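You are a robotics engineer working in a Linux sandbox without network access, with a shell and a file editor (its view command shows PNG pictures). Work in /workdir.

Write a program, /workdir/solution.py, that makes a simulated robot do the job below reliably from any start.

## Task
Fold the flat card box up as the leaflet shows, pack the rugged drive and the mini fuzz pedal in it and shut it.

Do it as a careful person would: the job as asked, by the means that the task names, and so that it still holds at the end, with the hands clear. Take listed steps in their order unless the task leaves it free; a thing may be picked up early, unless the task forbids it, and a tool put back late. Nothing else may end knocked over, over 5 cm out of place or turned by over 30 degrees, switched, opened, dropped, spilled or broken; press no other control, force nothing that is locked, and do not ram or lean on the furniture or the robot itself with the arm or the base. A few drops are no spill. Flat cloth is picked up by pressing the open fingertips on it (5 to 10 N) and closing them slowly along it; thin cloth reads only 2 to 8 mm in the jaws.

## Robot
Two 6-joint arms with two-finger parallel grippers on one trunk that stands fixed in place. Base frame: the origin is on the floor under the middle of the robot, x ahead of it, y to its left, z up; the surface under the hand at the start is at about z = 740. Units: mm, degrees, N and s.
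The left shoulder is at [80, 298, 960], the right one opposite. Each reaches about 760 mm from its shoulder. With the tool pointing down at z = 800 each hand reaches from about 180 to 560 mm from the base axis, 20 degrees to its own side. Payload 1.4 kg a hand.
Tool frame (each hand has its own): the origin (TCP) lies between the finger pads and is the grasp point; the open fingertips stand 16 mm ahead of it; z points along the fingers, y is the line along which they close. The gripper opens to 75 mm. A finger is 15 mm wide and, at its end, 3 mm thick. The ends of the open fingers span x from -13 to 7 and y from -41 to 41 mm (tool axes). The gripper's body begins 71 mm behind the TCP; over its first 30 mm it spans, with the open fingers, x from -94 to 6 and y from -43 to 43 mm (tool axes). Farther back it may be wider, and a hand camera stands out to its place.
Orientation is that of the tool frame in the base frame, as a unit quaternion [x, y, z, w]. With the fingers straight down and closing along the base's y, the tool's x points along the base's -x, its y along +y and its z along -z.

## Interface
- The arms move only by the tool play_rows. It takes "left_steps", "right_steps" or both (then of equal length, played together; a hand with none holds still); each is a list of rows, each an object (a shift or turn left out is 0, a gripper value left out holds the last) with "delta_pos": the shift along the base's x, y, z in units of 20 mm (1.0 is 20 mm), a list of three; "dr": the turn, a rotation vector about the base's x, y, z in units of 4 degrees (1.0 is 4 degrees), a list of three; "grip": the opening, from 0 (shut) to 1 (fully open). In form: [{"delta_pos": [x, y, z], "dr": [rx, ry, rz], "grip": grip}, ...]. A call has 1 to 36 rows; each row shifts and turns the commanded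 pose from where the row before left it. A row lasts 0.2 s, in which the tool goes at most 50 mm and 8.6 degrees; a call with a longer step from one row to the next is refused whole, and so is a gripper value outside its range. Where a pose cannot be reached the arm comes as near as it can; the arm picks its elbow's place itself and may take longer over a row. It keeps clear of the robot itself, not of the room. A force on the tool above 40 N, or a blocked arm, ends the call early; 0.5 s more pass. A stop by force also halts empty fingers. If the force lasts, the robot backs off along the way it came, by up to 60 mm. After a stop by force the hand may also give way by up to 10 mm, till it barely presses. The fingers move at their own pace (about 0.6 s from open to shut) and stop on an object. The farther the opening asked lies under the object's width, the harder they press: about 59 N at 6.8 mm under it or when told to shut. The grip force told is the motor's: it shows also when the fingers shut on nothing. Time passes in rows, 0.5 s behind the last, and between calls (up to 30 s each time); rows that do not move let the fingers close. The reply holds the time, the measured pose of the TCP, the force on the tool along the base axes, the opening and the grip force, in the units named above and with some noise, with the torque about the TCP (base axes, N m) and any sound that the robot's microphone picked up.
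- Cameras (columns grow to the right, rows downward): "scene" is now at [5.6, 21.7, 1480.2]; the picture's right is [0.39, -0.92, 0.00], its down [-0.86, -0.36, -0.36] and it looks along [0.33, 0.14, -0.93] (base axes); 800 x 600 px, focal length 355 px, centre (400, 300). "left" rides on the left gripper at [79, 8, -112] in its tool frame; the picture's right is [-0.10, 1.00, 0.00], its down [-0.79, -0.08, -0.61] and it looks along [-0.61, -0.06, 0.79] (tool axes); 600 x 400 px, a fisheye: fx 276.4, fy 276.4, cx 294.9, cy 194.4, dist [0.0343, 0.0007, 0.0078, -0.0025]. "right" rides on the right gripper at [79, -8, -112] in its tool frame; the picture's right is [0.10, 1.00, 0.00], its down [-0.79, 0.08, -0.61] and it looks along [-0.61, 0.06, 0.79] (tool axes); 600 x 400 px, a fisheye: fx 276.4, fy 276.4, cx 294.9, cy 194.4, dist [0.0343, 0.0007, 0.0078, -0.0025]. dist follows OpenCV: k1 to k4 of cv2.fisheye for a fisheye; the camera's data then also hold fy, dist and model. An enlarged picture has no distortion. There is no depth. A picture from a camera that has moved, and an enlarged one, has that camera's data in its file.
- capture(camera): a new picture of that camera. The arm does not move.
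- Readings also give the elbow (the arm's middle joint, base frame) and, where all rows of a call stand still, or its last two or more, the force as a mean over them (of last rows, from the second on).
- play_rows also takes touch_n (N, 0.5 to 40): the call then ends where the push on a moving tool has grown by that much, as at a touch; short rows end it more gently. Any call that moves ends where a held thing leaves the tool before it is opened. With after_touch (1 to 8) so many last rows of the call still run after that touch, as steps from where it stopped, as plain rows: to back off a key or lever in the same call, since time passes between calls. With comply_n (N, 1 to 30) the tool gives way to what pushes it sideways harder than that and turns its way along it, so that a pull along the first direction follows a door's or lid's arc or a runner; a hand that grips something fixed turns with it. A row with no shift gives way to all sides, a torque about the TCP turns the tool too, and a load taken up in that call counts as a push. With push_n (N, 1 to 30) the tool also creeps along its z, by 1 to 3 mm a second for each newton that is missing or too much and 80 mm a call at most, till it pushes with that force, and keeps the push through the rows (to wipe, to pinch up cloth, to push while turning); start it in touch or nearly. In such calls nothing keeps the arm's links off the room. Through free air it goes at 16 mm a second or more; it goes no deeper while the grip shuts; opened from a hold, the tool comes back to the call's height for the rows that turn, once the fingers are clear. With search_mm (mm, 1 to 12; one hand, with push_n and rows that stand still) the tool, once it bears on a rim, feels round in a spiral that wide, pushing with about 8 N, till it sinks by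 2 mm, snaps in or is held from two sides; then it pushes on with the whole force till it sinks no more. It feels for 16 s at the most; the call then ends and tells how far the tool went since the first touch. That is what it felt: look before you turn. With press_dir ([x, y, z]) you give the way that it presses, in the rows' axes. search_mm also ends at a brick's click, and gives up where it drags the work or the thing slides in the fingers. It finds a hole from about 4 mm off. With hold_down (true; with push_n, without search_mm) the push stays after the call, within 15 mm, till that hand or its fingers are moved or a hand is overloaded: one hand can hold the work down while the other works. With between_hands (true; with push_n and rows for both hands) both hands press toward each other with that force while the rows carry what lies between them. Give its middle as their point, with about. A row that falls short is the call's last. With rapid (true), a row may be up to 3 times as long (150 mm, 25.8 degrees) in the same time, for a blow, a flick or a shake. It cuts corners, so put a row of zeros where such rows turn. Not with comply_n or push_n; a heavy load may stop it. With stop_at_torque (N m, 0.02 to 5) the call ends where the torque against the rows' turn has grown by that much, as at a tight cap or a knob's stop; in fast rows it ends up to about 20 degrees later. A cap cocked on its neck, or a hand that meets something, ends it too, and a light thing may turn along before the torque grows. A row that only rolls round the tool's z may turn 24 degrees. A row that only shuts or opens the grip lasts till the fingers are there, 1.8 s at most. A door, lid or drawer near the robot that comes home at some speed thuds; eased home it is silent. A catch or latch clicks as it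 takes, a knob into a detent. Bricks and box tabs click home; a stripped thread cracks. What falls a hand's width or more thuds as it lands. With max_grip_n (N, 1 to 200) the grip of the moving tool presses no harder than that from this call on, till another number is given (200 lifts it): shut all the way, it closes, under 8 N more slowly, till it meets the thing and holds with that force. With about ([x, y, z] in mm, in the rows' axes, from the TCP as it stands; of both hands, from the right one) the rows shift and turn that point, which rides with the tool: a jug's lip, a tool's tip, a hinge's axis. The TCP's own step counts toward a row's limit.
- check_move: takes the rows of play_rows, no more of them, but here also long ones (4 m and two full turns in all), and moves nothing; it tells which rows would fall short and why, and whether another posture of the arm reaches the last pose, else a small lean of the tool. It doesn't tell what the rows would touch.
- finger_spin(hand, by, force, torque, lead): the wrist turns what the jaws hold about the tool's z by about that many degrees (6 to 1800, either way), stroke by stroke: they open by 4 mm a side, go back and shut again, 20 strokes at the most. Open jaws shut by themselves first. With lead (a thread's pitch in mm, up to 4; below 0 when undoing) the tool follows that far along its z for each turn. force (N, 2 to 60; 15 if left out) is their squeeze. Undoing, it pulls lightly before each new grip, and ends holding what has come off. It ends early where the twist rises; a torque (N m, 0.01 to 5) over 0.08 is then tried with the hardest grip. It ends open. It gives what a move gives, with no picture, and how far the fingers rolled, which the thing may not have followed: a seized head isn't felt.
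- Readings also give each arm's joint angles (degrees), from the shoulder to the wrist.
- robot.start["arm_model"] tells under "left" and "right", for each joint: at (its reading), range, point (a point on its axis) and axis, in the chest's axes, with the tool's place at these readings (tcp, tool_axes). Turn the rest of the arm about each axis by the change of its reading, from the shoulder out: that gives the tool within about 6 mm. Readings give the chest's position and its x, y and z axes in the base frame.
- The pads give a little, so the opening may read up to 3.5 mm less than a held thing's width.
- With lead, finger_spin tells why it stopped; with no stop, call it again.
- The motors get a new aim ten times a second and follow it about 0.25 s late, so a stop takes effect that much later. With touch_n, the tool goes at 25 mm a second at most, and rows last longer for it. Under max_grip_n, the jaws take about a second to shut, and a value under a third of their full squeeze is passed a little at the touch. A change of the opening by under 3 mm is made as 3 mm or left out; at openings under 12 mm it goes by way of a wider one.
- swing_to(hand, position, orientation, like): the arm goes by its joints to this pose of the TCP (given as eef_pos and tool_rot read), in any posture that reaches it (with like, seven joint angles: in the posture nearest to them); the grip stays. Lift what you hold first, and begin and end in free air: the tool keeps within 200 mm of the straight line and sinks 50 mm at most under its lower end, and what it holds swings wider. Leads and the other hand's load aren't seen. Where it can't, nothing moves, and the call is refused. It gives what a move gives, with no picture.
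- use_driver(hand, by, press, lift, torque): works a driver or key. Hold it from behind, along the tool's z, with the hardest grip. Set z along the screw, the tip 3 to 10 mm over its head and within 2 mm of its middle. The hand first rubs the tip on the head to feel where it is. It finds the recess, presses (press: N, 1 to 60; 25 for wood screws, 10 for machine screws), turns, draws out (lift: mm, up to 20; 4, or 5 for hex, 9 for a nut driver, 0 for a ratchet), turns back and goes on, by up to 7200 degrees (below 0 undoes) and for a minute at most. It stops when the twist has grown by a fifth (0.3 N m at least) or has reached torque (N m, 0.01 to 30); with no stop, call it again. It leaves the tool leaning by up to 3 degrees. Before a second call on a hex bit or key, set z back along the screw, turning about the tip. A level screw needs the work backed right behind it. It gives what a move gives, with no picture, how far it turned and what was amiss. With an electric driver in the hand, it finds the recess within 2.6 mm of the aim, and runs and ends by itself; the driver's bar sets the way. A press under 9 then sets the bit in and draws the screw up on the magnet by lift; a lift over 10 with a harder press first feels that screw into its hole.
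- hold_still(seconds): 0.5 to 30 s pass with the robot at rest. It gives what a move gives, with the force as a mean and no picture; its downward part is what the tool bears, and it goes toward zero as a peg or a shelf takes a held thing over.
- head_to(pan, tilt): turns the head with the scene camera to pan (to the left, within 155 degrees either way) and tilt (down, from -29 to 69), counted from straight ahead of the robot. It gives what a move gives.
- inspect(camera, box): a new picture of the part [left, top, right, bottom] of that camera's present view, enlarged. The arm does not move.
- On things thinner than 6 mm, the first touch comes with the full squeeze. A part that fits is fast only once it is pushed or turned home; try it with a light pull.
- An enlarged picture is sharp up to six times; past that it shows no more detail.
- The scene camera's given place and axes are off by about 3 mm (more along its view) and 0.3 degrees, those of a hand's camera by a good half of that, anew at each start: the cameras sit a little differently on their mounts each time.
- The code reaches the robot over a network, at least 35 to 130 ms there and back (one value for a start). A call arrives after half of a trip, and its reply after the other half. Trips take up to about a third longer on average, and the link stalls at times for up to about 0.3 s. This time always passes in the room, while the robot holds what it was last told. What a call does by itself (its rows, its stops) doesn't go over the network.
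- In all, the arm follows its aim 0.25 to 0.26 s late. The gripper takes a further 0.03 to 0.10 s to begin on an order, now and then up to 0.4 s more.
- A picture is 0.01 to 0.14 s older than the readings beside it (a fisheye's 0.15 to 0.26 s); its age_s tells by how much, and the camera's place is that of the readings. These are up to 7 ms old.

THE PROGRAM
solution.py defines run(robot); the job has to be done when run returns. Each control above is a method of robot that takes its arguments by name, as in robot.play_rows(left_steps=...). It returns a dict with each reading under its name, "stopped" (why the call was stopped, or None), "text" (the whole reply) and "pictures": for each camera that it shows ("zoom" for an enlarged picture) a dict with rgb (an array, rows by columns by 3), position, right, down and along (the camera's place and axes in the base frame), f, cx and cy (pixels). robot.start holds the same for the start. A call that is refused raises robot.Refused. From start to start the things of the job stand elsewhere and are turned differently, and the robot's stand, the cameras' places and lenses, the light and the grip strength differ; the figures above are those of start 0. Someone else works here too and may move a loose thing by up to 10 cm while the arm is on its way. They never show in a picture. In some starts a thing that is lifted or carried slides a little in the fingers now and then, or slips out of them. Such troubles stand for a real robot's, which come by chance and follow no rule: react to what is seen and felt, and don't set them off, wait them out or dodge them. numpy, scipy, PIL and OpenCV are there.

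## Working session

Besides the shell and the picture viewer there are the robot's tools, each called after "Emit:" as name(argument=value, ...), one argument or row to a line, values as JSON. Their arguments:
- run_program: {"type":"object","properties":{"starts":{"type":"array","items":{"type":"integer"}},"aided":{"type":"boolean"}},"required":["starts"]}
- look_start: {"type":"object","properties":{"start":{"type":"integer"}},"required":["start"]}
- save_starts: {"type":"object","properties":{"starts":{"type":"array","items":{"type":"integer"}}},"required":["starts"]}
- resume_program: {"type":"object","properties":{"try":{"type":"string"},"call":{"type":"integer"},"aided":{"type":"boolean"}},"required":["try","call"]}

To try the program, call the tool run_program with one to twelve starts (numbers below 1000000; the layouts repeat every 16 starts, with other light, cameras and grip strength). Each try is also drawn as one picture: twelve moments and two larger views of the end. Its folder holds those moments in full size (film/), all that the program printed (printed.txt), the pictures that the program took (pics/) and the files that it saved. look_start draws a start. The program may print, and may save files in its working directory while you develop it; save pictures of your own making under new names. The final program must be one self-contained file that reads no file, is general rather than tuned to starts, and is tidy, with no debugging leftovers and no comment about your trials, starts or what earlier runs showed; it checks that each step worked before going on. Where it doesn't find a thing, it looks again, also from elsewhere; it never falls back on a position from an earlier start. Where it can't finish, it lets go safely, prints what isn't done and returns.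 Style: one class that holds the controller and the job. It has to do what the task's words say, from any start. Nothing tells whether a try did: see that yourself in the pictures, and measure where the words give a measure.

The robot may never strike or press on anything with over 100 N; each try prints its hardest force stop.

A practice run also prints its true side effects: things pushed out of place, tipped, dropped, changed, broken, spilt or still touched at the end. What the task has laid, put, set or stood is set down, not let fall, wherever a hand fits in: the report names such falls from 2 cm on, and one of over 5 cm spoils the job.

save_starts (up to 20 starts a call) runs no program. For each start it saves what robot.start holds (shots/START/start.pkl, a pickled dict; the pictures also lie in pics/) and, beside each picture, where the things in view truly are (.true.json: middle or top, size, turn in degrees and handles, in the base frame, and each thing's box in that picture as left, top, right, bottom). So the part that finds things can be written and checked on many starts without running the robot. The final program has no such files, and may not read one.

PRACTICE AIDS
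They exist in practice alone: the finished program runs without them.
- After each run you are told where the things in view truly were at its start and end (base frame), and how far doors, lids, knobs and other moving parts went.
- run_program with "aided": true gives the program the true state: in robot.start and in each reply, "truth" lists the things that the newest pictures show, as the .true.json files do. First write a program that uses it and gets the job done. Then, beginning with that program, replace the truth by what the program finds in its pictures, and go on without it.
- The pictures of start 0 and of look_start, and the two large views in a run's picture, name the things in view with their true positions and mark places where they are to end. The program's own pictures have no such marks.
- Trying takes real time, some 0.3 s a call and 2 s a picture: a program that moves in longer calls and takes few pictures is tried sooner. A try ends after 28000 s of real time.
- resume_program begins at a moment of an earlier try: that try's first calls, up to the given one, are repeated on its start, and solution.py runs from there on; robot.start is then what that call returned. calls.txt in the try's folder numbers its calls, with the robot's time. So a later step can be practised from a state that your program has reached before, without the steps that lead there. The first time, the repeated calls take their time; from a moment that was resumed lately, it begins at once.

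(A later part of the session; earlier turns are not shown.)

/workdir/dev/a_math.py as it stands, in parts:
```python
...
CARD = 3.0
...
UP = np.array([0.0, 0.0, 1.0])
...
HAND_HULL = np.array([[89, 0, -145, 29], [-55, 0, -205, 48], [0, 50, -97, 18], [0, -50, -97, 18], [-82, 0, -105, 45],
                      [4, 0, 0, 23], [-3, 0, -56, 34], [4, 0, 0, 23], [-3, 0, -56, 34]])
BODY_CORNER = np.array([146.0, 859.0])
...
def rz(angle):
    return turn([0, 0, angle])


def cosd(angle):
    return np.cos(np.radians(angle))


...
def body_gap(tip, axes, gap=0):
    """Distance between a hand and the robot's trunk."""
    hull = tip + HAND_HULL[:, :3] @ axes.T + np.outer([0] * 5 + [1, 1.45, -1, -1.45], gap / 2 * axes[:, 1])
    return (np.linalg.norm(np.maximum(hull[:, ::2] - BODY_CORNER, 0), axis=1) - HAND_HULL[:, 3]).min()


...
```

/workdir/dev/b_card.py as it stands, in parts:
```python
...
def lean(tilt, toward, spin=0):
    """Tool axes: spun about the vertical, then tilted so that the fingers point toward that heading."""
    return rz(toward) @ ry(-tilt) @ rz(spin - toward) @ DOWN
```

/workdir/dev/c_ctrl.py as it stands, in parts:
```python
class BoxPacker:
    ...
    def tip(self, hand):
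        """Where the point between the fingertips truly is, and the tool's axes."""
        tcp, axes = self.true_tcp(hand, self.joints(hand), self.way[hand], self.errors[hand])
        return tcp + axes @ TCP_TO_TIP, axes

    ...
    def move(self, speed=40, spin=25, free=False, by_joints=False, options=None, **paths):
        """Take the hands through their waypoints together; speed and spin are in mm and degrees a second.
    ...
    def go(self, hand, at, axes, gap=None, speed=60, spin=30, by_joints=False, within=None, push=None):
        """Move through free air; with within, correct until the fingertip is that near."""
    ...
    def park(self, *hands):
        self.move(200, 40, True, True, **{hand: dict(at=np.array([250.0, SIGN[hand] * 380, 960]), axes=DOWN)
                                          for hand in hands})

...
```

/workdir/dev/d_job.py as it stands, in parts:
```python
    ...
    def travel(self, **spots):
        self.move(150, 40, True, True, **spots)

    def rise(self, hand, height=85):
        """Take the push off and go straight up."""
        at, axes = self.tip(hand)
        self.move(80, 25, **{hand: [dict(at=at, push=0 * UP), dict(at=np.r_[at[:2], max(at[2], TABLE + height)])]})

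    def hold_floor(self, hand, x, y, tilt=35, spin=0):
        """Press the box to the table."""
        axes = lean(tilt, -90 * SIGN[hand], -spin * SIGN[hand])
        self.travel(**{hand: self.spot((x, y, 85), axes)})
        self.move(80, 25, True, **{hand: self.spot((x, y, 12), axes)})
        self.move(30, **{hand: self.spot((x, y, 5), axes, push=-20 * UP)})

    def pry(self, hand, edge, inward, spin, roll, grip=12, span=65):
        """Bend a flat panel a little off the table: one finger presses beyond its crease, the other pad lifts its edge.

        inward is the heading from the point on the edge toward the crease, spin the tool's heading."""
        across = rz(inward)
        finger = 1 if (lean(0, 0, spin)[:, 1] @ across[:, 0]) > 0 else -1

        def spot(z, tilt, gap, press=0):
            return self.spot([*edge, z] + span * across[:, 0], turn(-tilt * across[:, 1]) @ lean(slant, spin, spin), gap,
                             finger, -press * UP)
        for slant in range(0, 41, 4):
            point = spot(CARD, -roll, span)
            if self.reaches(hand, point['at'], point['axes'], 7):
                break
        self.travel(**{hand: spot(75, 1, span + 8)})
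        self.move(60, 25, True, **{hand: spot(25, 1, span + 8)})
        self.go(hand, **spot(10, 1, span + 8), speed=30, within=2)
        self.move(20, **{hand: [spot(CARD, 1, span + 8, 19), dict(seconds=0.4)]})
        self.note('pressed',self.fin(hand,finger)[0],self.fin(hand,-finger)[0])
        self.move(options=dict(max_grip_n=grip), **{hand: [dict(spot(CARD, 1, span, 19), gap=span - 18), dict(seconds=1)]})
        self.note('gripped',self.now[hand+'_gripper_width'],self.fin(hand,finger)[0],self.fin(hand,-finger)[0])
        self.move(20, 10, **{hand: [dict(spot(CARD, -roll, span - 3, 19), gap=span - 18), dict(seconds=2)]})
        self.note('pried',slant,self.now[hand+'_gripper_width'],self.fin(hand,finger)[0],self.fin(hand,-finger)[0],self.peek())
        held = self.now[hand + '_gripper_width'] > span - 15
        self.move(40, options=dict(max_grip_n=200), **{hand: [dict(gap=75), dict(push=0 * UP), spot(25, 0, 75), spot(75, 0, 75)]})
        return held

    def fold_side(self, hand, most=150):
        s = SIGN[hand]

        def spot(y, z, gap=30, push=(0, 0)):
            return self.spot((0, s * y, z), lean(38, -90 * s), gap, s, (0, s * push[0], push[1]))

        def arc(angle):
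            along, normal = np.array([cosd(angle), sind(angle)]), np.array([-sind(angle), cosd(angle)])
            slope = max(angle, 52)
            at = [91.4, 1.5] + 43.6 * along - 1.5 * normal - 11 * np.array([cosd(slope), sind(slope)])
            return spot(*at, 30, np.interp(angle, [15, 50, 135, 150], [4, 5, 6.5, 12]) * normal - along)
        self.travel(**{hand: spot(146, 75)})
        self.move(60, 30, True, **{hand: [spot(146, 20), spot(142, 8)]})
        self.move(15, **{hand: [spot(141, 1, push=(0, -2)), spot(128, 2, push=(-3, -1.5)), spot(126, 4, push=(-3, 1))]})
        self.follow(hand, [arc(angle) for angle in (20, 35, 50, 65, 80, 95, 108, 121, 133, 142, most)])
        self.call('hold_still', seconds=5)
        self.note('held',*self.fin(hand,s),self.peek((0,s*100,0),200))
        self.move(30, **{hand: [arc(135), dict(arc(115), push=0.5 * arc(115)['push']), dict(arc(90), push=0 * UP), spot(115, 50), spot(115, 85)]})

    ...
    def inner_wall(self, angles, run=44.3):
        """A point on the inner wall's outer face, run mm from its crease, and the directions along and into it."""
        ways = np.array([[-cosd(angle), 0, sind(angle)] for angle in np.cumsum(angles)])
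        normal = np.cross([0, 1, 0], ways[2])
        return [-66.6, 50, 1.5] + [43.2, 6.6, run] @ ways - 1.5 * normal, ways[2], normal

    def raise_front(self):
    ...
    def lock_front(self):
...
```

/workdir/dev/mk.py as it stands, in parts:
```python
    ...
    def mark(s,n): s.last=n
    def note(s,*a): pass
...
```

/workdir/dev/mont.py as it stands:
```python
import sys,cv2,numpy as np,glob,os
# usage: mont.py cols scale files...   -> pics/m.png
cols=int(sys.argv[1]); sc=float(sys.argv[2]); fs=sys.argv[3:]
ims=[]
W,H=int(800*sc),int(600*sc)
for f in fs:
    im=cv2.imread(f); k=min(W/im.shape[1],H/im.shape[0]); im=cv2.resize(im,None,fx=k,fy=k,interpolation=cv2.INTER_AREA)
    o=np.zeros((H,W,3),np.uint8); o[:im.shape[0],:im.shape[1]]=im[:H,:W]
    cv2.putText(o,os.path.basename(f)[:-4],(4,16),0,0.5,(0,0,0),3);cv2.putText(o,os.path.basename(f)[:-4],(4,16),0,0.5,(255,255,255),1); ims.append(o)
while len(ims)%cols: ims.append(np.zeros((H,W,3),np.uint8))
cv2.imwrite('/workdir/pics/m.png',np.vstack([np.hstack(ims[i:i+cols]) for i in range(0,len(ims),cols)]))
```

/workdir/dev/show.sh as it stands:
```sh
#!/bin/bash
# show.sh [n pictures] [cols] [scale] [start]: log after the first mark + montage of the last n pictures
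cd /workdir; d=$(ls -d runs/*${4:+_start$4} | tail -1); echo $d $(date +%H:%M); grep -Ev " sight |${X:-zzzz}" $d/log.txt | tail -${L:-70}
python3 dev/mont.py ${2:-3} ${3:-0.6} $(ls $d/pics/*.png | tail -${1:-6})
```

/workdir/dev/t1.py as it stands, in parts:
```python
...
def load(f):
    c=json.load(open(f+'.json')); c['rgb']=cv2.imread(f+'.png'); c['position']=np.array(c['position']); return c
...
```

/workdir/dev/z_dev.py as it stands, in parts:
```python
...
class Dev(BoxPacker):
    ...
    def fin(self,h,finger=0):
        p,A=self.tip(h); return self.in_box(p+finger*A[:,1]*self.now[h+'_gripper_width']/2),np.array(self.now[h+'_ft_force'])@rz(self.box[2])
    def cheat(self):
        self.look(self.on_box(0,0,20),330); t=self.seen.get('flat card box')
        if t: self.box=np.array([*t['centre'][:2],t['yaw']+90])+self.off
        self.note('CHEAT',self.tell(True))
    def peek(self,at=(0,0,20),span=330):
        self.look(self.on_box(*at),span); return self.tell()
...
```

Emit:
resume_program(
  try="051_start13",
  call=178,
  aided=true,
)

```text
start 13: the program ran to its end; ended at 385 s after 8 calls; force stops 0; side effects: none; picture: runs/053_start13/film.png
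truly, at the start (base frame, mm): flat card box middle [332.0, 72.0, 741.0], turned -71.0 degrees; rugged drive middle [481.0, -154.0, 749.0], turned -56.0 degrees; flat card box inside top [333.0, 72.0, 743.0], turned -71.0 degrees; mini fuzz pedal middle [343.0, -172.0, 756.0], turned 107.0 degrees; flat card box left side middle [296.0, 179.0, 741.0], turned to 0.0 degrees (shut 90.0, open 0.0); flat card box back wall middle [415.0, 100.0, 741.0], turned to -0.0 degrees (shut 90.0, open 0.0); flat card box front wall middle [248.0, 43.0, 741.0], turned to -0.0 degrees (shut 90.0, open 0.0); flat card box left back ear middle [379.0, 207.0, 741.0], turned to 0.0 degrees (shut 90.0, open 0.0); flat card box left front ear middle [210.0, 150.0, 741.0], turned to -0.0 degrees (shut 90.0, open 0.0); flat card box wall top middle [225.0, 35.0, 741.0], turned to -0.0 degrees (shut 90.0, open 0.0); flat card box inner wall middle [202.0, 27.0, 741.0], turned to -0.0 degrees (shut 90.0, open 0.0); flat card box right side middle [368.0, -36.0, 741.0], turned to 0.0 degrees (shut 90.0, open 0.0); flat card box lid middle [494.0, 126.0, 741.0], turned to -0.0 degrees (shut 90.0, open 0.0); flat card box right back ear middle [451.0, -7.0, 741.0], turned to 0.0 degrees (shut 90.0, open 0.0); flat card box right front ear middle [283.0, -64.0, 741.0], turned to 0.0 degrees (shut 90.0, open 0.0); flat card box left lid wing middle [464.0, 225.0, 741.0], turned to 0.0 degrees (shut 90.0, open 0.0)
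truly, at the end (base frame, mm): flat card box middle [377.0, 85.0, 742.0], turned -86.0 degrees; rugged drive middle [481.0, -154.0, 749.0], turned -56.0 degrees; flat card box inside top [379.0, 85.0, 743.0], turned -86.0 degrees; mini fuzz pedal middle [343.0, -172.0, 756.0], turned 107.0 degrees; flat card box inner wall middle [240.0, 76.0, 742.0], turned to -0.4 degrees (shut 90.0, open 0.0); flat card box wall top middle [264.0, 78.0, 742.0], turned to 0.8 degrees (shut 90.0, open 0.0); flat card box front wall middle [289.0, 79.0, 742.0], turned to 0.0 degrees (shut 90.0, open 0.0); flat card box left front ear middle [306.0, 147.0, 765.0], turned to 83.5 degrees (shut 90.0, open 0.0); flat card box right front ear middle [315.0, 14.0, 765.0], turned to 82.0 degrees (shut 90.0, open 0.0); flat card box left side middle [371.0, 178.0, 763.0], turned to 84.8 degrees (shut 90.0, open 0.0); flat card box right side middle [383.0, -8.0, 763.0], turned to 85.2 degrees (shut 90.0, open 0.0); flat card box left back ear middle [434.0, 158.0, 765.0], turned to 92.7 degrees (shut 90.0, open 0.0); flat card box right back ear middle [443.0, 20.0, 765.0], turned to 93.8 degrees (shut 90.0, open 0.0); cleaner bottle cap middle [241.0, -420.0, 748.0], turned 90.0 degrees; flat card box back wall middle [465.0, 91.0, 742.0], turned to -0.1 degrees (shut 90.0, open 0.0); duster middle [386.0, -344.0, 756.0], its own corners [[372.0, -228.0, 742.0], [313.0, -317.0, 741.0], [302.0, -437.0, 741.0], [453.0, -351.0, 741.0]], 29% lying open
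truly, parts that move: flat card box left side turns from 90 (shut) to 0 (open) degrees: 0 at the start, 0 to 84.8 on the way, 84.8 at the end; flat card box back wall turns from 90 (shut) to 0 (open) degrees: -0 at the start, -0.1 to -0 on the way, -0.1 at the end; flat card box front wall turns from 90 (shut) to 0 (open) degrees: -0 at the start, -0.1 to -0 on the way, 0 at the end; flat card box left back ear turns from 90 (shut) to 0 (open) degrees: 0 at the start, 0 to 92.8 on the way, 92.7 at the end; flat card box left front ear turns from 90 (shut) to 0 (open) degrees: -0 at the start, -0 to 83.6 on the way, 83.5 at the end; flat card box wall top turns from 90 (shut) to 0 (open) degrees: -0 at the start, -0 to 0.8 on the way, 0.8 at the end; flat card box inner wall turns from 90 (shut) to 0 (open) degrees: -0 at the start, -0.4 to -0 on the way, -0.4 at the end; flat card box right side turns from 90 (shut) to 0 (open) degrees: 0 at the start, 0 to 85.2 on the way, 85.2 at the end
EXC
```

```bash
cd /workdir && L=70 X=follow dev/show.sh 18 6 0.33
```

```text
runs/053_start13 06:26
182 pressed [-95.6  12.6   0.8] [-168.2   12.5    0.3]
183 gripped 62.0 [-96.3  10.9   0.8] [-158.3   11.2   -0.7]
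185 pried 0 48.8 [-96.   11.7   0.4] [-140.6   11.9   20.3] box=[377, 85, 742],4,t0
186 EXC [('experiment', 814)] AssertionError()
186 === MARK end t 384.5 F [1.3, 0.9, -4.2] [-0.9, 0.1, -0.6]
```

```bash
cd /workdir && cat > dev/e10.py <<'E'
def experiment(d):
    global VERBOSE
    VERBOSE=False
    d.park('left')
    d.hold_floor('right',15,-30,30,55)
    def lift(front,tilt,radial,tang,off=0,up=0,y=10):
        edge=d.inner_wall((front,min(front/2,6),min(front/2,5)),41.3)[0]; edge[1]=y
        inward=[-66.6,y,1.5]-edge; inward/=np.linalg.norm(inward); way=np.cross(inward,[0,1,0])
        return d.spot(edge+[-off,0,up-2.5],lean(tilt,0,-90),72,-1,radial*inward+tang*way)
    d.travel(left=lift(0,4,0,0,6,70))
    for tilt,rad,down in ((4,9,4),(6,9,4),(9,9,4),(4,6,4),(6,6,6),(12,9,6),(4,9,7)):
        d.move(50,25,True,left=[lift(0,tilt,0,0,8,25),lift(0,tilt,0,0,6,9)])
        d.move(20,left=lift(0,tilt,0,-down,4))
        d.move(20,left=dict(lift(0,tilt,rad,-down,-3),seconds=1.2)); d.note((tilt,rad,down),d.fin('left',-1)[0],d.fin('left',1)[0])
        for f in (1.5,4,7):
            d.move(8,8,left=lift(f,tilt,rad,f*.23,-3)); d.note('   ',f,d.fin('left',-1)[0],d.peek() if f>2 else '')
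            if d.fin('left',-1)[0][0]>-146: d.rise('left',22); break
        else: d.move(20,left=[lift(0,tilt,rad,0,-3),lift(0,tilt,0,0,4,4)])
        d.cheat()
E
python3 dev/mk.py dev/e10.py 051 up
```

```text
resume call 178
```

Emit:
resume_program(
  try="051_start13",
  call=178,
  aided=true,
)

```text
start 13: the program ran to its end; ended at 382 s after 8 calls; force stops 0; side effects: post box is still touched; picture: runs/054_start13/film.png
truly, at the start (base frame, mm): flat card box middle [332.0, 72.0, 741.0], turned -71.0 degrees; rugged drive middle [481.0, -154.0, 749.0], turned -56.0 degrees; flat card box inside top [333.0, 72.0, 743.0], turned -71.0 degrees; mini fuzz pedal middle [343.0, -172.0, 756.0], turned 107.0 degrees; flat card box left side middle [296.0, 179.0, 741.0], turned to 0.0 degrees (shut 90.0, open 0.0); flat card box back wall middle [415.0, 100.0, 741.0], turned to -0.0 degrees (shut 90.0, open 0.0); flat card box front wall middle [248.0, 43.0, 741.0], turned to -0.0 degrees (shut 90.0, open 0.0); flat card box left back ear middle [379.0, 207.0, 741.0], turned to 0.0 degrees (shut 90.0, open 0.0); flat card box left front ear middle [210.0, 150.0, 741.0], turned to -0.0 degrees (shut 90.0, open 0.0); flat card box wall top middle [225.0, 35.0, 741.0], turned to -0.0 degrees (shut 90.0, open 0.0); flat card box inner wall middle [202.0, 27.0, 741.0], turned to -0.0 degrees (shut 90.0, open 0.0); flat card box right side middle [368.0, -36.0, 741.0], turned to 0.0 degrees (shut 90.0, open 0.0); flat card box lid middle [494.0, 126.0, 741.0], turned to -0.0 degrees (shut 90.0, open 0.0); flat card box right back ear middle [451.0, -7.0, 741.0], turned to 0.0 degrees (shut 90.0, open 0.0); flat card box right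 front ear middle [283.0, -64.0, 741.0], turned to 0.0 degrees (shut 90.0, open 0.0); flat card box left lid wing middle [464.0, 225.0, 741.0], turned to 0.0 degrees (shut 90.0, open 0.0)
truly, at the end (base frame, mm): flat card box middle [376.0, 85.0, 741.0], turned -86.0 degrees; rugged drive middle [481.0, -154.0, 749.0], turned -56.0 degrees; flat card box inside top [378.0, 86.0, 743.0], turned -86.0 degrees; mini fuzz pedal middle [343.0, -172.0, 756.0], turned 107.0 degrees; flat card box inner wall middle [239.0, 76.0, 742.0], turned to -0.0 degrees (shut 90.0, open 0.0); flat card box wall top middle [263.0, 78.0, 742.0], turned to -0.0 degrees (shut 90.0, open 0.0); flat card box front wall middle [288.0, 79.0, 742.0], turned to 0.0 degrees (shut 90.0, open 0.0); flat card box right side middle [382.0, -8.0, 763.0], turned to 85.2 degrees (shut 90.0, open 0.0); flat card box right back ear middle [442.0, 21.0, 765.0], turned to 94.0 degrees (shut 90.0, open 0.0); flat card box right front ear middle [314.0, 15.0, 765.0], turned to 82.1 degrees (shut 90.0, open 0.0); flat card box left front ear middle [306.0, 147.0, 765.0], turned to 83.6 degrees (shut 90.0, open 0.0); flat card box back wall middle [464.0, 91.0, 741.0], turned to 0.1 degrees (shut 90.0, open 0.0); flat card box left back ear middle [433.0, 159.0, 765.0], turned to 92.8 degrees (shut 90.0, open 0.0); flat card box left side middle [370.0, 179.0, 763.0], turned to 84.8 degrees (shut 90.0, open 0.0); flat card box lid middle [547.0, 97.0, 742.0], turned to -0.1 degrees (shut 90.0, open 0.0); flat card box right lid wing middle [557.0, -6.0, 742.0], turned to 0.1 degrees (shut 90.0, open 0.0)
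truly, parts that move: flat card box left side turns from 90 (shut) to 0 (open) degrees: 0 at the start, 0 to 84.8 on the way, 84.8 at the end; flat card box back wall turns from 90 (shut) to 0 (open) degrees: -0 at the start, -0 to 0.1 on the way, 0.1 at the end; flat card box front wall turns from 90 (shut) to 0 (open) degrees: -0 at the start, -0 to -0 on the way, 0 at the end; flat card box left back ear turns from 90 (shut) to 0 (open) degrees: 0 at the start, 0 to 92.8 on the way, 92.8 at the end; flat card box left front ear turns from 90 (shut) to 0 (open) degrees: -0 at the start, -0 to 83.6 on the way, 83.6 at the end; flat card box wall top turns from 90 (shut) to 0 (open) degrees: -0 at the start, -0 to -0 on the way, -0 at the end; flat card box inner wall turns from 90 (shut) to 0 (open) degrees: -0 at the start, -0 to -0 on the way, -0 at the end; flat card box right side turns from 90 (shut) to 0 (open) degrees: 0 at the start, 0 to 85.2 on the way, 85.2 at the end
EXC
```

```bash
cd /workdir && L=70 X='follow|CHEAT' dev/show.sh 18 6 0.33
```

```text
runs/054_start13 06:27
186 TEXT ['left hand out of reach, approached as far as the arm can: row 4 (row 4: the arm would meet the other arm; short by 10.0 mm and 2.0 degrees)']
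186 EXC [('experiment', 824), ('move', 777), ('move', 331), ('play', 749), ('play', 376), ('call', 769)] RuntimeError('stop')
186 === MARK end t 382.3 F [-10.2, 4.0, 7.2] [1.7, 1.7, 18.7]
```

```bash
cd /workdir && python3 - <<'E'
p='dev/d_job.py'; s=open(p).read()
a=s.index("        self.travel(**{hand: spot(75, 1, span + 8)})"); b=s.index("    def fold_side(")
s=s[:a]+'''        tilt, level = 4, 2.9
        self.travel(**{hand: spot(75, tilt, span + 7)})
        self.move(60, 25, True, **{hand: spot(25, tilt, span + 7)})
        self.go(hand, **spot(12, tilt, span + 7), speed=30, within=2)
        for _ in range(10):
            self.move(20, 5, **{hand: [spot(CARD, tilt, span + 7, 19), dict(seconds=0.4)]})
            lack = level - np.degrees(self.tip(hand)[1][:, 2] @ rz(self.box[2]) @ across[:, 0]) / cosd(slant)
            self.note('pressed',tilt,level-lack,self.fin(hand,finger)[0],self.fin(hand,-finger)[0])
            if abs(lack) < 0.6:
                self.move(options=dict(max_grip_n=grip), **{hand: [dict(spot(CARD, tilt, span, 19), gap=span - 12), dict(seconds=1)]})
                self.note('gripped',self.now[hand+'_gripper_width'],self.fin(hand,finger)[0],self.fin(hand,-finger)[0])
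                if self.now[hand + '_gripper_width'] > span - 8:
                    break
                level, lack = level - lack - 0.7, -0.7
            tilt += np.clip(lack, -2, 2)
        self.move(20, 10, **{hand: [dict(spot(CARD, -roll, span - 3, 19), gap=span - 22), dict(seconds=2)]})
        self.note('pried',slant,self.now[hand+'_gripper_width'],self.fin(hand,finger)[0],self.fin(hand,-finger)[0],self.peek())
        held = self.now[hand + '_gripper_width'] > span - 16
        self.move(40, options=dict(max_grip_n=200), **{hand: [dict(gap=75), dict(push=0 * UP), spot(25, 0, 75), spot(75, 0, 75)]})
        return held

'''+s[b:]
open(p,'w').write(s)
E
cat > dev/e10.py <<'E'
def experiment(d):
    global VERBOSE
    VERBOSE=False
    assert d.pry('left',(-157.7,10),0,-90,25,12); d.park('left'); d.cheat(); d.mark('pried')
    d.hold_floor('right',15,-30,30,55)
    d.raise_front(); d.cheat(); d.mark('raised')
    d.lock_front(); d.park('left'); d.cheat()
E
python3 dev/mk.py dev/e10.py 051 up
```

```text
resume call 178
DRY EXC [('experiment', 822)] AssertionError()
```

Emit:
resume_program(
  try="051_start13",
  call=178,
  aided=true,
)

```text
start 13: the program ran to its end; ended at 397 s after 17 calls; force stops 0; side effects: none; picture: runs/055_start13/film.png
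truly, at the start (base frame, mm): flat card box middle [332.0, 72.0, 741.0], turned -71.0 degrees; rugged drive middle [481.0, -154.0, 749.0], turned -56.0 degrees; flat card box inside top [333.0, 72.0, 743.0], turned -71.0 degrees; mini fuzz pedal middle [343.0, -172.0, 756.0], turned 107.0 degrees; flat card box left side middle [296.0, 179.0, 741.0], turned to 0.0 degrees (shut 90.0, open 0.0); flat card box back wall middle [415.0, 100.0, 741.0], turned to -0.0 degrees (shut 90.0, open 0.0); flat card box front wall middle [248.0, 43.0, 741.0], turned to -0.0 degrees (shut 90.0, open 0.0); flat card box left back ear middle [379.0, 207.0, 741.0], turned to 0.0 degrees (shut 90.0, open 0.0); flat card box left front ear middle [210.0, 150.0, 741.0], turned to -0.0 degrees (shut 90.0, open 0.0); flat card box wall top middle [225.0, 35.0, 741.0], turned to -0.0 degrees (shut 90.0, open 0.0); flat card box inner wall middle [202.0, 27.0, 741.0], turned to -0.0 degrees (shut 90.0, open 0.0); flat card box right side middle [368.0, -36.0, 741.0], turned to 0.0 degrees (shut 90.0, open 0.0); flat card box lid middle [494.0, 126.0, 741.0], turned to -0.0 degrees (shut 90.0, open 0.0); flat card box right back ear middle [451.0, -7.0, 741.0], turned to 0.0 degrees (shut 90.0, open 0.0); flat card box right front ear middle [283.0, -64.0, 741.0], turned to 0.0 degrees (shut 90.0, open 0.0); flat card box left lid wing middle [464.0, 225.0, 741.0], turned to 0.0 degrees (shut 90.0, open 0.0)
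truly, at the end (base frame, mm): flat card box middle [388.0, 87.0, 742.0], turned -87.0 degrees; rugged drive middle [481.0, -154.0, 749.0], turned -56.0 degrees; flat card box inside top [389.0, 88.0, 743.0], turned -87.0 degrees; mini fuzz pedal middle [343.0, -172.0, 756.0], turned 107.0 degrees; flat card box inner wall middle [250.0, 79.0, 743.0], turned to -0.8 degrees (shut 90.0, open 0.0); flat card box wall top middle [275.0, 81.0, 742.0], turned to 4.9 degrees (shut 90.0, open 0.0); flat card box front wall middle [300.0, 82.0, 742.0], turned to -0.3 degrees (shut 90.0, open 0.0); flat card box left front ear middle [318.0, 150.0, 765.0], turned to 83.2 degrees (shut 90.0, open 0.0); flat card box right front ear middle [325.0, 17.0, 765.0], turned to 81.8 degrees (shut 90.0, open 0.0); flat card box left side middle [382.0, 181.0, 763.0], turned to 84.8 degrees (shut 90.0, open 0.0); flat card box right side middle [393.0, -6.0, 763.0], turned to 85.1 degrees (shut 90.0, open 0.0); flat card box left back ear middle [446.0, 160.0, 765.0], turned to 92.4 degrees (shut 90.0, open 0.0); flat card box right back ear middle [453.0, 22.0, 765.0], turned to 93.6 degrees (shut 90.0, open 0.0); cleaner bottle cap middle [241.0, -420.0, 748.0], turned 90.0 degrees; flat card box back wall middle [476.0, 93.0, 742.0], turned to 0.1 degrees (shut 90.0, open 0.0); duster middle [386.0, -344.0, 756.0], its own corners [[372.0, -228.0, 742.0], [313.0, -317.0, 741.0], [302.0, -437.0, 741.0], [453.0, -351.0, 741.0]], 29% lying open
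truly, parts that move: flat card box left side turns from 90 (shut) to 0 (open) degrees: 0 at the start, 0 to 84.8 on the way, 84.8 at the end; flat card box back wall turns from 90 (shut) to 0 (open) degrees: -0 at the start, -0 to 0.1 on the way, 0.1 at the end; flat card box front wall turns from 90 (shut) to 0 (open) degrees: -0 at the start, -0.3 to -0 on the way, -0.3 at the end; flat card box left back ear turns from 90 (shut) to 0 (open) degrees: 0 at the start, 0 to 92.8 on the way, 92.4 at the end; flat card box left front ear turns from 90 (shut) to 0 (open) degrees: -0 at the start, -0 to 83.6 on the way, 83.2 at the end; flat card box wall top turns from 90 (shut) to 0 (open) degrees: -0 at the start, -0 to 20.8 on the way, 4.9 at the end; flat card box inner wall turns from 90 (shut) to 0 (open) degrees: -0 at the start, -0.8 to 11.8 on the way, -0.8 at the end; flat card box right side turns from 90 (shut) to 0 (open) degrees: 0 at the start, 0 to 85.2 on the way, 85.1 at the end
EXC
```

```bash
cd /workdir && L=70 X=follow dev/show.sh 18 6 0.33
```

```text
runs/055_start13 06:28
184 pressed 4 1.3 [-94.5  13.9   1. ] [-166.4   13.5   -0.6]
185 pressed 5.6 1.8 [-94.7  13.5   1.4] [-166.5   13.1   -0.8]
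186 pressed 6.8 1.8 [-95.5  13.    1.6] [-167.3   12.8   -0.7]
187 pressed 7.8 2.2 [-95.5  13.    1.8] [-167.3   12.9   -0.9]
188 pressed 8.6 2.5 [-95.6  13.1   2.4] [-167.4   12.9   -0.8]
189 gripped 54.1 [-114.    10.8    1.5] [-168.    11.4   -1. ]
190 pressed 7.9 2.7 [-92.7  13.1   2.1] [-164.5   12.6   -1.2]
191 pressed 7.0 1.8 [-94.3  12.1   1.1] [-166.2   11.8   -1.2]
192 gripped 60.4 [-105.1   10.9    1.3] [-165.4   11.2   -0.9]
194 pried 0 43.6 [-114.5   13.3    1. ] [-153.1   13.2   21.4] I=12 lb=92 lf=83 T=21 box=[372, 85, 742],4,t0
195 EXC [('experiment', 822)] AssertionError()
195 === MARK end t 396.6 F [1.5, 0.2, -6.1] [-0.8, 0.5, -0.2]
```

```bash
cd /workdir && python3 - <<'E'
p='dev/d_job.py'; s=open(p).read()
s=s.replace("tilt, level = 4, 2.9","tilt, level = 3, 2.1").replace("gap=span - 22","gap=span - 34").replace("> span - 16","> span - 29")
s=s.replace("[dict(gap=75), dict(push=0 * UP), spot(25, 0, 75), spot(75, 0, 75)]","[spot(CARD, -roll, 75, 12), spot(25, -roll, 75), spot(75, 0, 75)]")
open(p,'w').write(s)
E
sed -i 's/0,-90,25,12/0,-90,34,10/; s/assert d.pry/d.pry/' dev/e10.py
python3 dev/mk.py dev/e10.py 051 up
```

```text
resume call 178
```

Emit:
resume_program(
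  try="051_start13",
  call=178,
  aided=true,
)

```text
start 13: the program ran to its end; ended at 402 s after 17 calls; force stops 0; side effects: post box is still touched; picture: runs/056_start13/film.png
truly, at the start (base frame, mm): flat card box middle [332.0, 72.0, 741.0], turned -71.0 degrees; rugged drive middle [481.0, -154.0, 749.0], turned -56.0 degrees; flat card box inside top [333.0, 72.0, 743.0], turned -71.0 degrees; mini fuzz pedal middle [343.0, -172.0, 756.0], turned 107.0 degrees; flat card box left side middle [296.0, 179.0, 741.0], turned to 0.0 degrees (shut 90.0, open 0.0); flat card box back wall middle [415.0, 100.0, 741.0], turned to -0.0 degrees (shut 90.0, open 0.0); flat card box front wall middle [248.0, 43.0, 741.0], turned to -0.0 degrees (shut 90.0, open 0.0); flat card box left back ear middle [379.0, 207.0, 741.0], turned to 0.0 degrees (shut 90.0, open 0.0); flat card box left front ear middle [210.0, 150.0, 741.0], turned to -0.0 degrees (shut 90.0, open 0.0); flat card box wall top middle [225.0, 35.0, 741.0], turned to -0.0 degrees (shut 90.0, open 0.0); flat card box inner wall middle [202.0, 27.0, 741.0], turned to -0.0 degrees (shut 90.0, open 0.0); flat card box right side middle [368.0, -36.0, 741.0], turned to 0.0 degrees (shut 90.0, open 0.0); flat card box lid middle [494.0, 126.0, 741.0], turned to -0.0 degrees (shut 90.0, open 0.0); flat card box right back ear middle [451.0, -7.0, 741.0], turned to 0.0 degrees (shut 90.0, open 0.0); flat card box right front ear middle [283.0, -64.0, 741.0], turned to 0.0 degrees (shut 90.0, open 0.0); flat card box left lid wing middle [464.0, 225.0, 741.0], turned to 0.0 degrees (shut 90.0, open 0.0)
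truly, at the end (base frame, mm): flat card box middle [373.0, 84.0, 741.0], turned -86.0 degrees; rugged drive middle [481.0, -154.0, 749.0], turned -56.0 degrees; flat card box inside top [375.0, 84.0, 743.0], turned -86.0 degrees; mini fuzz pedal middle [343.0, -172.0, 756.0], turned 107.0 degrees; flat card box right side middle [380.0, -9.0, 763.0], turned to 85.1 degrees (shut 90.0, open 0.0); flat card box right back ear middle [439.0, 20.0, 765.0], turned to 93.9 degrees (shut 90.0, open 0.0); flat card box right front ear middle [311.0, 13.0, 765.0], turned to 81.9 degrees (shut 90.0, open 0.0); flat card box left front ear middle [302.0, 146.0, 765.0], turned to 83.4 degrees (shut 90.0, open 0.0); flat card box inner wall middle [236.0, 75.0, 742.0], turned to 0.5 degrees (shut 90.0, open 0.0); flat card box wall top middle [260.0, 76.0, 742.0], turned to 1.1 degrees (shut 90.0, open 0.0); flat card box back wall middle [461.0, 90.0, 741.0], turned to 0.1 degrees (shut 90.0, open 0.0); flat card box front wall middle [285.0, 78.0, 742.0], turned to 0.2 degrees (shut 90.0, open 0.0); flat card box left back ear middle [430.0, 157.0, 765.0], turned to 92.7 degrees (shut 90.0, open 0.0); flat card box left side middle [367.0, 177.0, 763.0], turned to 84.8 degrees (shut 90.0, open 0.0); flat card box lid middle [544.0, 96.0, 742.0], turned to -0.0 degrees (shut 90.0, open 0.0); flat card box right lid wing middle [554.0, -7.0, 742.0], turned to 0.1 degrees (shut 90.0, open 0.0)
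truly, parts that move: flat card box left side turns from 90 (shut) to 0 (open) degrees: 0 at the start, 0 to 84.8 on the way, 84.8 at the end; flat card box back wall turns from 90 (shut) to 0 (open) degrees: -0 at the start, -0.1 to 0.1 on the way, 0.1 at the end; flat card box front wall turns from 90 (shut) to 0 (open) degrees: -0 at the start, -0.1 to 0.2 on the way, 0.2 at the end; flat card box left back ear turns from 90 (shut) to 0 (open) degrees: 0 at the start, 0 to 92.8 on the way, 92.7 at the end; flat card box left front ear turns from 90 (shut) to 0 (open) degrees: -0 at the start, -0 to 83.6 on the way, 83.4 at the end; flat card box wall top turns from 90 (shut) to 0 (open) degrees: -0 at the start, -0 to 1.1 on the way, 1.1 at the end; flat card box inner wall turns from 90 (shut) to 0 (open) degrees: -0 at the start, -0 to 0.5 on the way, 0.5 at the end; flat card box right side turns from 90 (shut) to 0 (open) degrees: 0 at the start, 0 to 85.2 on the way, 85.1 at the end
EXC
```

```bash
cd /workdir && L=70 X=follow dev/show.sh 18 6 0.33
```

```text
runs/056_start13 06:30
182 pressed 3 1.1 [-95.9  13.1   0.5] [-167.8   12.7   -0.9]
183 pressed 4.0 1.4 [-94.9  13.7   1. ] [-166.7   13.    -0.7]
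184 pressed 4.7 1.6 [-95.1  13.3   1.3] [-167.    12.9   -0.7]
185 gripped 66.0 [-99.5  10.6   1.2] [-165.5   10.6   -0.8]
187 pried 0 30.7 [-97.8  12.1   0.3] [-123.9   12.5   16.5] lf=83 T=1 box=[372, 85, 742],4,t0
190 CHEAT lb=93 lf=83 ls=85 T=1 box=[373, 84, 742],4,t0
190 === MARK pried t 389.3 F [0.3, -0.1, -4.8] [-0.3, 0.6, 0.3]
195 TEXT ["left hand out of reach, approached as far as the arm can: row 3 (row 3: the arm would meet the robot's body; short by 5.0 mm and 0.0 degrees)"]
195 EXC [('experiment', 824), ('raise_front', 703), ('move', 785), ('move', 331), ('play', 757), ('play', 376), ('call', 777)] RuntimeError('stop')
195 === MARK end t 401.6 F [1.1, 1.5, 3.9] [1.4, 2.0, 20.3]
```

```bash
cd /workdir && cat dev/t8.py; python3 - <<'E'
import json,glob
for s in (0,8):
    for f in glob.glob(f'/workdir/shots/{s}/pics/*scene*.true.json'):
        j=json.load(open(f)); j=j if isinstance(j,list) else j.get('things',j)
        print(s,[(t['name'],t.get('centre') or t.get('top')) for t in j if 'card' not in t['name']])
E
```

```text
import pickle,glob
exec(open('/workdir/dev/a_math.py').read())
ims=[]
for s in range(16):
    st=pickle.load(open(f'/workdir/shots/{s}/start.pkl','rb'))
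    c=dict(st['pictures']['scene']); c['axes']=np.array([c['right'],c['down'],c['along']]).T; c['position']=np.array(c['position'])
    xs=np.arange(850,100,-3.); ys=np.arange(600,-420,-3.)
    P=np.stack([*np.meshgrid(xs,ys,indexing='ij'),np.full((len(xs),len(ys)),742)],-1)
    px=project(c,P).astype(np.float32); im=cv2.remap(np.ascontiguousarray(c['rgb'][...,::-1]),px[...,0],px[...,1],cv2.INTER_LINEAR)
    for x in range(200,801,100): cv2.line(im,(0,int((850-x)/3)),(999,int((850-x)/3)),(255,255,255) if x==400 else (90,90,90),1)
    for y in range(-400,600,100): cv2.line(im,(int((600-y)/3),0),(int((600-y)/3),999),(255,255,255) if y==0 else (90,90,90),1)
    cv2.putText(im,str(s),(3,20),0,.7,(0,255,255),2); ims.append(im)
cv2.imwrite('/workdir/pics/m.png',np.vstack([np.hstack(ims[i:i+4]) for i in range(0,16,4)]))
0 [('rugged drive', [485.0, -73.0, 749.0]), ('mini fuzz pedal', [333.0, -60.0, 756.0]), ('cleaner bottle cap', [241.0, -320.0, 748.0]), ('caddy', [364.0, -500.0, 766.0]), ('duster', [386.0, -244.0, 756.0]), ('head cleaner bottle', [495.0, -335.0, 780.0])]
8 [('rugged drive', [450.0, 7.0, 749.0]), ('mini fuzz pedal', [310.0, -26.0, 756.0]), ('caddy', [314.0, -450.0, 766.0]), ('head cleaner bottle', [445.0, -285.0, 780.0]), ('cleaner bottle cap', [191.0, -270.0, 748.0]), ('duster', [336.0, -194.0, 756.0]), ('swab tube', [450.0, -165.0, 780.0])]
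```

```bash
cd /workdir && python3 dev/t8.py
```

```text
(no output)
```

View /workdir/pics/m.png

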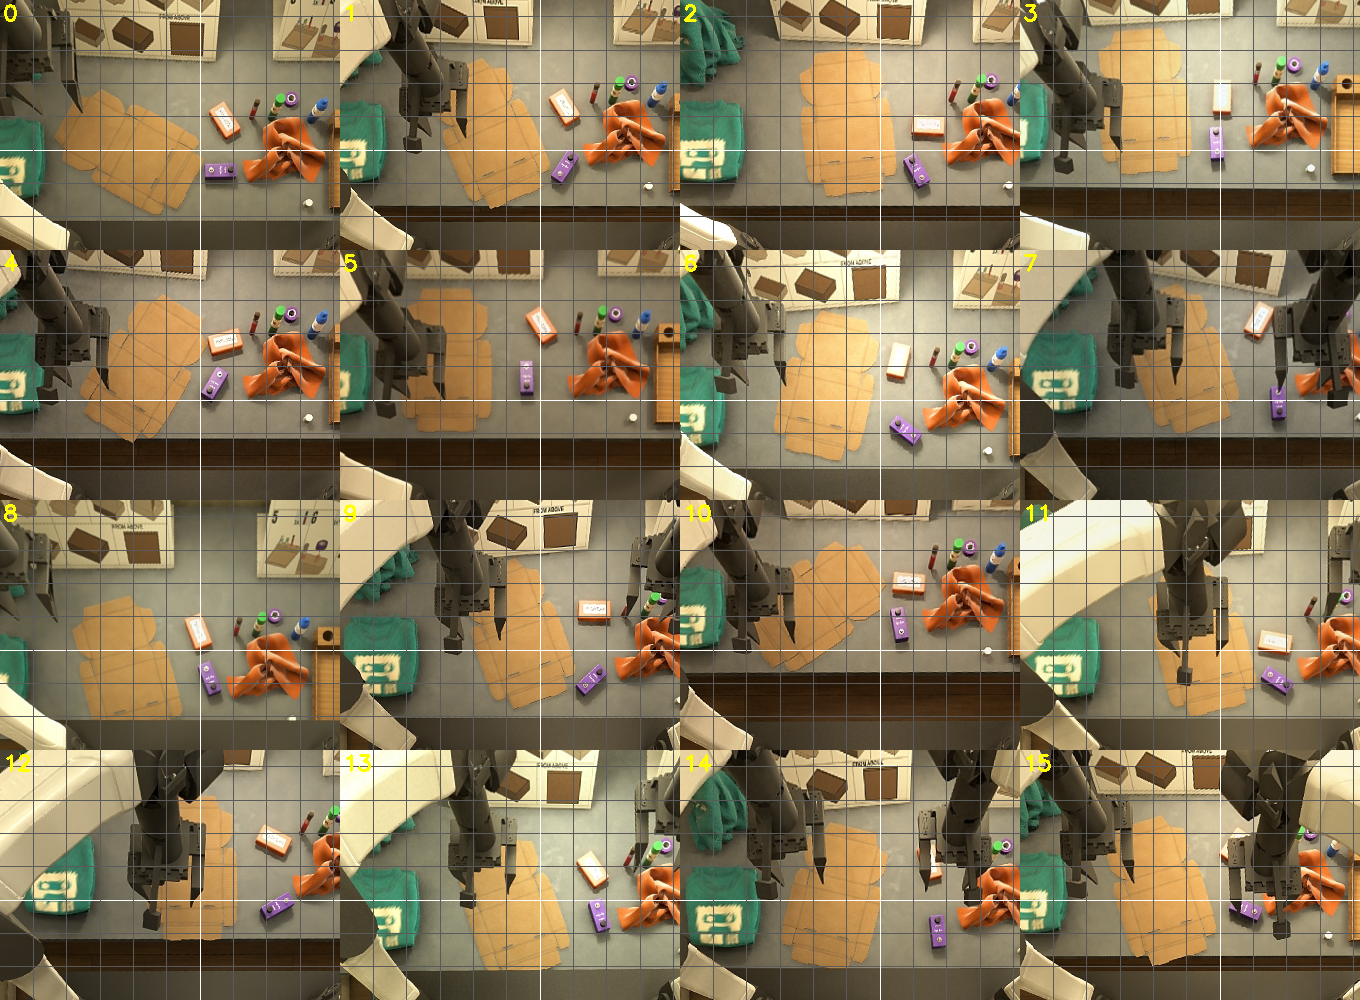

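```bash
cd /workdir && python3 - <<'E'
p='dev/a_math.py'; s=open(p).read()
s=s.replace("[4, 0, 0, 23], [-3, 0, -56, 34], [4, 0, 0, 23], [-3, 0, -56, 34]])","[4, 0, 0, 23], [-3, 0, -56, 34], [0, 35, -99, 18],\n                      [4, 0, 0, 23], [-3, 0, -56, 34], [0, -35, -99, 18]])")
s=s.replace("[0] * 5 + [1, 1.45, -1, -1.45]","[0] * 5 + [1] * 3 + [-1] * 3"); open(p,'w').write(s)
p='dev/d_job.py'; s=open(p).read()
a=s.index("        tilt, level = 3, 2.1"); b=s.index("    def fold_side(")
s=s[:a]+'''        tilt, level = 4, 2.1
        self.travel(**{hand: spot(75, tilt, span + 9)})
        self.move(60, 25, True, **{hand: spot(25, tilt, span + 9)})
        self.go(hand, **spot(12, tilt, span + 9), speed=30, within=2)
        for _ in range(6):
            self.move(20, 5, **{hand: [spot(CARD, tilt, span + 9, 19), dict(seconds=0.4)]})
            lack = level - np.degrees(self.tip(hand)[1][:, 2] @ rz(self.box[2]) @ across[:, 0]) / cosd(slant)
            self.note('pressed',tilt,level-lack,self.fin(hand,finger)[0],self.fin(hand,-finger)[0])
            if abs(lack) < 0.5:
                break
            tilt += np.clip(1.5 * lack, -2, 2)
        self.move(**{hand: [dict(spot(CARD, tilt, span, 19), gap=span - 9), dict(seconds=0.8)]})
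        self.note('gripped',self.now[hand+'_gripper_width'],self.now[hand+'_finger_force'],self.fin(hand,finger)[0],self.fin(hand,-finger)[0],self.peek())
        self.move(20, 10, options=dict(max_grip_n=grip), **{hand: [
            dict(spot(CARD, tilt - 4, span, 19), gap=span - 13), dict(spot(CARD, tilt - 7, span, 19), gap=span - 34),
            dict(spot(CARD, -roll, span - 8, 19), gap=span - 34), dict(seconds=2)]})
        self.note('pried',slant,self.now[hand+'_gripper_width'],self.now[hand+'_finger_force'],self.fin(hand,finger)[0],self.fin(hand,-finger)[0],self.peek())
        held = self.now[hand + '_gripper_width'] > span - 29
        self.move(40, options=dict(max_grip_n=200), **{hand: [spot(CARD, -roll, 75, 12), spot(25, -roll, 75), spot(75, 0, 75)]})
        return held

'''+s[b:]
open(p,'w').write(s)
E
sed -i 's/0,-90,34,10/0,-90,34,13/' dev/e10.py
python3 dev/mk.py dev/e10.py 051 up
```

```text
resume call 178
```

Emit:
resume_program(
  try="051_start13",
  call=178,
  aided=true,
)

```text
start 13: the program ran to its end; ended at 473 s after 80 calls; force stops 0; side effects: post box is still touched; picture: runs/057_start13/film.png
truly, at the start (base frame, mm): flat card box middle [332.0, 72.0, 741.0], turned -71.0 degrees; rugged drive middle [481.0, -154.0, 749.0], turned -56.0 degrees; flat card box inside top [333.0, 72.0, 743.0], turned -71.0 degrees; mini fuzz pedal middle [343.0, -172.0, 756.0], turned 107.0 degrees; flat card box left side middle [296.0, 179.0, 741.0], turned to 0.0 degrees (shut 90.0, open 0.0); flat card box back wall middle [415.0, 100.0, 741.0], turned to -0.0 degrees (shut 90.0, open 0.0); flat card box front wall middle [248.0, 43.0, 741.0], turned to -0.0 degrees (shut 90.0, open 0.0); flat card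 box left back ear middle [379.0, 207.0, 741.0], turned to 0.0 degrees (shut 90.0, open 0.0); flat card box left front ear middle [210.0, 150.0, 741.0], turned to -0.0 degrees (shut 90.0, open 0.0); flat card box wall top middle [225.0, 35.0, 741.0], turned to -0.0 degrees (shut 90.0, open 0.0); flat card box inner wall middle [202.0, 27.0, 741.0], turned to -0.0 degrees (shut 90.0, open 0.0); flat card box right side middle [368.0, -36.0, 741.0], turned to 0.0 degrees (shut 90.0, open 0.0); flat card box lid middle [494.0, 126.0, 741.0], turned to -0.0 degrees (shut 90.0, open 0.0); flat card box right back ear middle [451.0, -7.0, 741.0], turned to 0.0 degrees (shut 90.0, open 0.0); flat card box right front ear middle [283.0, -64.0, 741.0], turned to 0.0 degrees (shut 90.0, open 0.0); flat card box left lid wing middle [464.0, 225.0, 741.0], turned to 0.0 degrees (shut 90.0, open 0.0)
truly, at the end (base frame, mm): flat card box middle [385.0, 84.0, 741.0], turned -86.0 degrees; rugged drive middle [481.0, -154.0, 749.0], turned -56.0 degrees; flat card box inside top [386.0, 84.0, 743.0], turned -86.0 degrees; mini fuzz pedal middle [343.0, -172.0, 756.0], turned 107.0 degrees; flat card box right side middle [391.0, -8.0, 763.0], turned to 88.3 degrees (shut 90.0, open 0.0); flat card box right back ear middle [451.0, 20.0, 764.0], turned to 93.6 degrees (shut 90.0, open 0.0); flat card box right front ear middle [326.0, 14.0, 764.0], turned to 89.6 degrees (shut 90.0, open 0.0); flat card box inner wall middle [325.0, 80.0, 766.0], turned to 108.3 degrees (shut 90.0, open 0.0); flat card box front wall middle [318.0, 79.0, 763.0], turned to 89.7 degrees (shut 90.0, open 0.0); flat card box wall top middle [321.0, 79.0, 786.0], turned to 69.8 degrees (shut 90.0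, open 0.0); flat card box back wall middle [473.0, 89.0, 741.0], turned to 0.1 degrees (shut 90.0, open 0.0); flat card box left back ear middle [442.0, 155.0, 764.0], turned to 92.4 degrees (shut 90.0, open 0.0); flat card box left front ear middle [317.0, 144.0, 764.0], turned to 89.6 degrees (shut 90.0, open 0.0); flat card box left side middle [379.0, 175.0, 763.0], turned to 88.3 degrees (shut 90.0, open 0.0); flat card box lid middle [556.0, 95.0, 742.0], turned to -0.1 degrees (shut 90.0, open 0.0); flat card box right lid wing middle [565.0, -8.0, 742.0], turned to 0.1 degrees (shut 90.0, open 0.0)
truly, parts that move: flat card box left side turns from 90 (shut) to 0 (open) degrees: 0 at the start, 0 to 90 on the way, 88.3 at the end; flat card box back wall turns from 90 (shut) to 0 (open) degrees: -0 at the start, -0.2 to 0.1 on the way, 0.1 at the end; flat card box front wall turns from 90 (shut) to 0 (open) degrees: -0 at the start, -0.3 to 91.8 on the way, 89.7 at the end; flat card box left back ear turns from 90 (shut) to 0 (open) degrees: 0 at the start, 0 to 92.8 on the way, 92.4 at the end; flat card box left front ear turns from 90 (shut) to 0 (open) degrees: -0 at the start, -0 to 103.4 on the way, 89.6 at the end; flat card box wall top turns from 90 (shut) to 0 (open) degrees: -0 at the start, -0 to 97.8 on the way, 69.8 at the end; flat card box inner wall turns from 90 (shut) to 0 (open) degrees: -0 at the start, -1.2 to 109.9 on the way, 108.3 at the end; flat card box right side turns from 90 (shut) to 0 (open) degrees: 0 at the start, 0 to 90 on the way, 88.3 at the end
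```

```bash
cd /workdir && L=70 X=follow dev/show.sh 18 6 0.33
```

```text
runs/057_start13 06:34
184 pressed 4 1.6 [-93.6  12.1   1.3] [-167.4   11.8   -0.7]
185 pressed 4.8 1.6 [-92.3  12.8   1.3] [-166.1   12.3   -0.7]
187 gripped 56.4 3.3 [-104.1    9.6    1.5] [-160.4    9.8   -0.8] lf=83 T=1 box=[375, 86, 742],4,t0
189 pried 0 42.9 8.2 [-110.1   12.9    0.7] [-145.3   12.6   25.3] I=14 lb=92 rf=80 T=27 box=[376, 86, 742],4,t0
192 CHEAT lb=92 lf=83 ls=85 box=[384, 84, 742],4,t0
192 === MARK pried t 390.4 F [0.8, -0.2, -4.5] [-1.1, 0.7, -1.1]
200 (12, 16) [-153.7   53.2   13.8] [-0.6 -5.2 -4.1] F=2 I=4 rf=79 T=15 box=[384, 84, 741],4,t0
202 (20, 17) [-149.7   52.8   25. ] [-2.2  1.1 -5.4] F=6 I=6 T=19
206 (32, 18) [-140.9   53.8   40.7] [-2.6 -6.5 -3.8] F=13 I=10 T=24
210 (46, 21) [-122.5   51.1   54.7] [-0.8 -4.8 -2.6] F=22 I=12 T=34 box=[385, 84, 741],4,t0
214 (60, 25) [-101.3   48.6   64.9] [-0.5 -4.3 -1. ] F=40 I=11 rs=84 T=35
216 (75, 29) [-68.4  45.1  72.8] [-9.3  3.3  1.4] F=73 I=7 lf=87 ls=84 rf=86 rs=81 T=29
218 (88, 30) [-49.1  45.5  71.4] [-8.9  3.4  1.7] F=90 I=6 lf=92 rf=93 T=27
218 === MARK upright t 423.4 F [-9.1, 2.7, 1.7] [3.8, 2.7, 19.0]
220 (12, (6, -2)) [-14.1   2.8  -6.9] F=91
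222 (25, (7, -5)) [-13.5   2.   -5.1] F=92 I=8 lf=102 ls=83 rf=99 T=34
224 (40, (6.5, -8)) [-12.4   1.9  -3.1] I=10 lf=103 rf=100 T=45
226 (55, (5, -11)) [-10.5   2.2  -2.4] I=13 T=54
228 (70, (3, -14)) [-8.3  2.6 -0.8] F=91 I=21 lf=100 rs=83 T=61
230 (82, (1.5, -16)) [-1.1  2.2  7.3] F=86 I=20 lf=89 ls=89 rf=89 rs=89 T=93
232 (90, (1, -17)) [0.1 2.2 6.7] I=27 ls=90 rs=90 T=92
235 CHEAT F=51 I=13 lb=92 lf=84 ls=86 rb=94 rf=83 rs=85 T=54 box=[385, 84, 741],4,t0
235 === MARK raised t 442.9 F [1.3, -0.1, -5.5] [2.1, 1.2, 19.4]
239 ((62, 55, 3), 15, (1.5, -1)) [-4.7 -0.5 -0.5] F=60 lf=85 ls=85 rf=84 rs=84 T=55
241 ((78, 66, 6), 15, (2, -3.5)) [-2.8 -0.9  0.1] F=70 I=15 lf=86 ls=84 rf=86 T=72
243 ((90, 80, 10), 12, (2, -7)) [-2.4 -2.3  2.9] F=83 I=20 lf=94 ls=88 rf=96 rs=88 T=83
245 ((90, 86, 25), 10, (0.5, -10)) [ 4.6 -1.8  5.5] F=85 I=39 lf=89 ls=90 rf=89 rs=90 T=88
247 ((90, 86, 40), 5, (0, -11)) [ 3.3 -4.5  8.1] F=88 I=40 lf=90 rf=90 T=98 box=[384, 84, 741],4,t0
247 === MARK over t 457.3 F [-4.6, 0.1, 5.9] [2.9, 1.9, 19.2]
249 ((90, 86, 55), 3, (0, -10)) [ 2.1 -4.2  5.9] 28.4 I=50
251 ((90, 86, 70), 0, (0, -7)) [ 0.6 -4.   3. ] 22.1 I=60 T=97
253 ((90, 86, 85), 0, (0, -6)) [-0.9 -4.2  0.7] 17.5 F=90 I=85 ls=89 rs=89 T=79
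255 [-63.6  54.   12.9] [ 6.4 -0.9  6.1] 8.6 I=110 ls=88 rs=88 T=70 box=[385, 84, 741],4,t0
255 === MARK squeezed t 465.3 F [6.4, -0.4, 6.1] [1.9, -0.3, 19.5]
258 CHEAT F=90 I=108 lb=92 lf=90 ls=88 rb=94 rf=90 rs=88 T=70 box=[385, 84, 741],4,t0
258 === MARK end t 473.3 F [0.6, -0.6, -4.7] [2.0, 1.7, 19.8]
```

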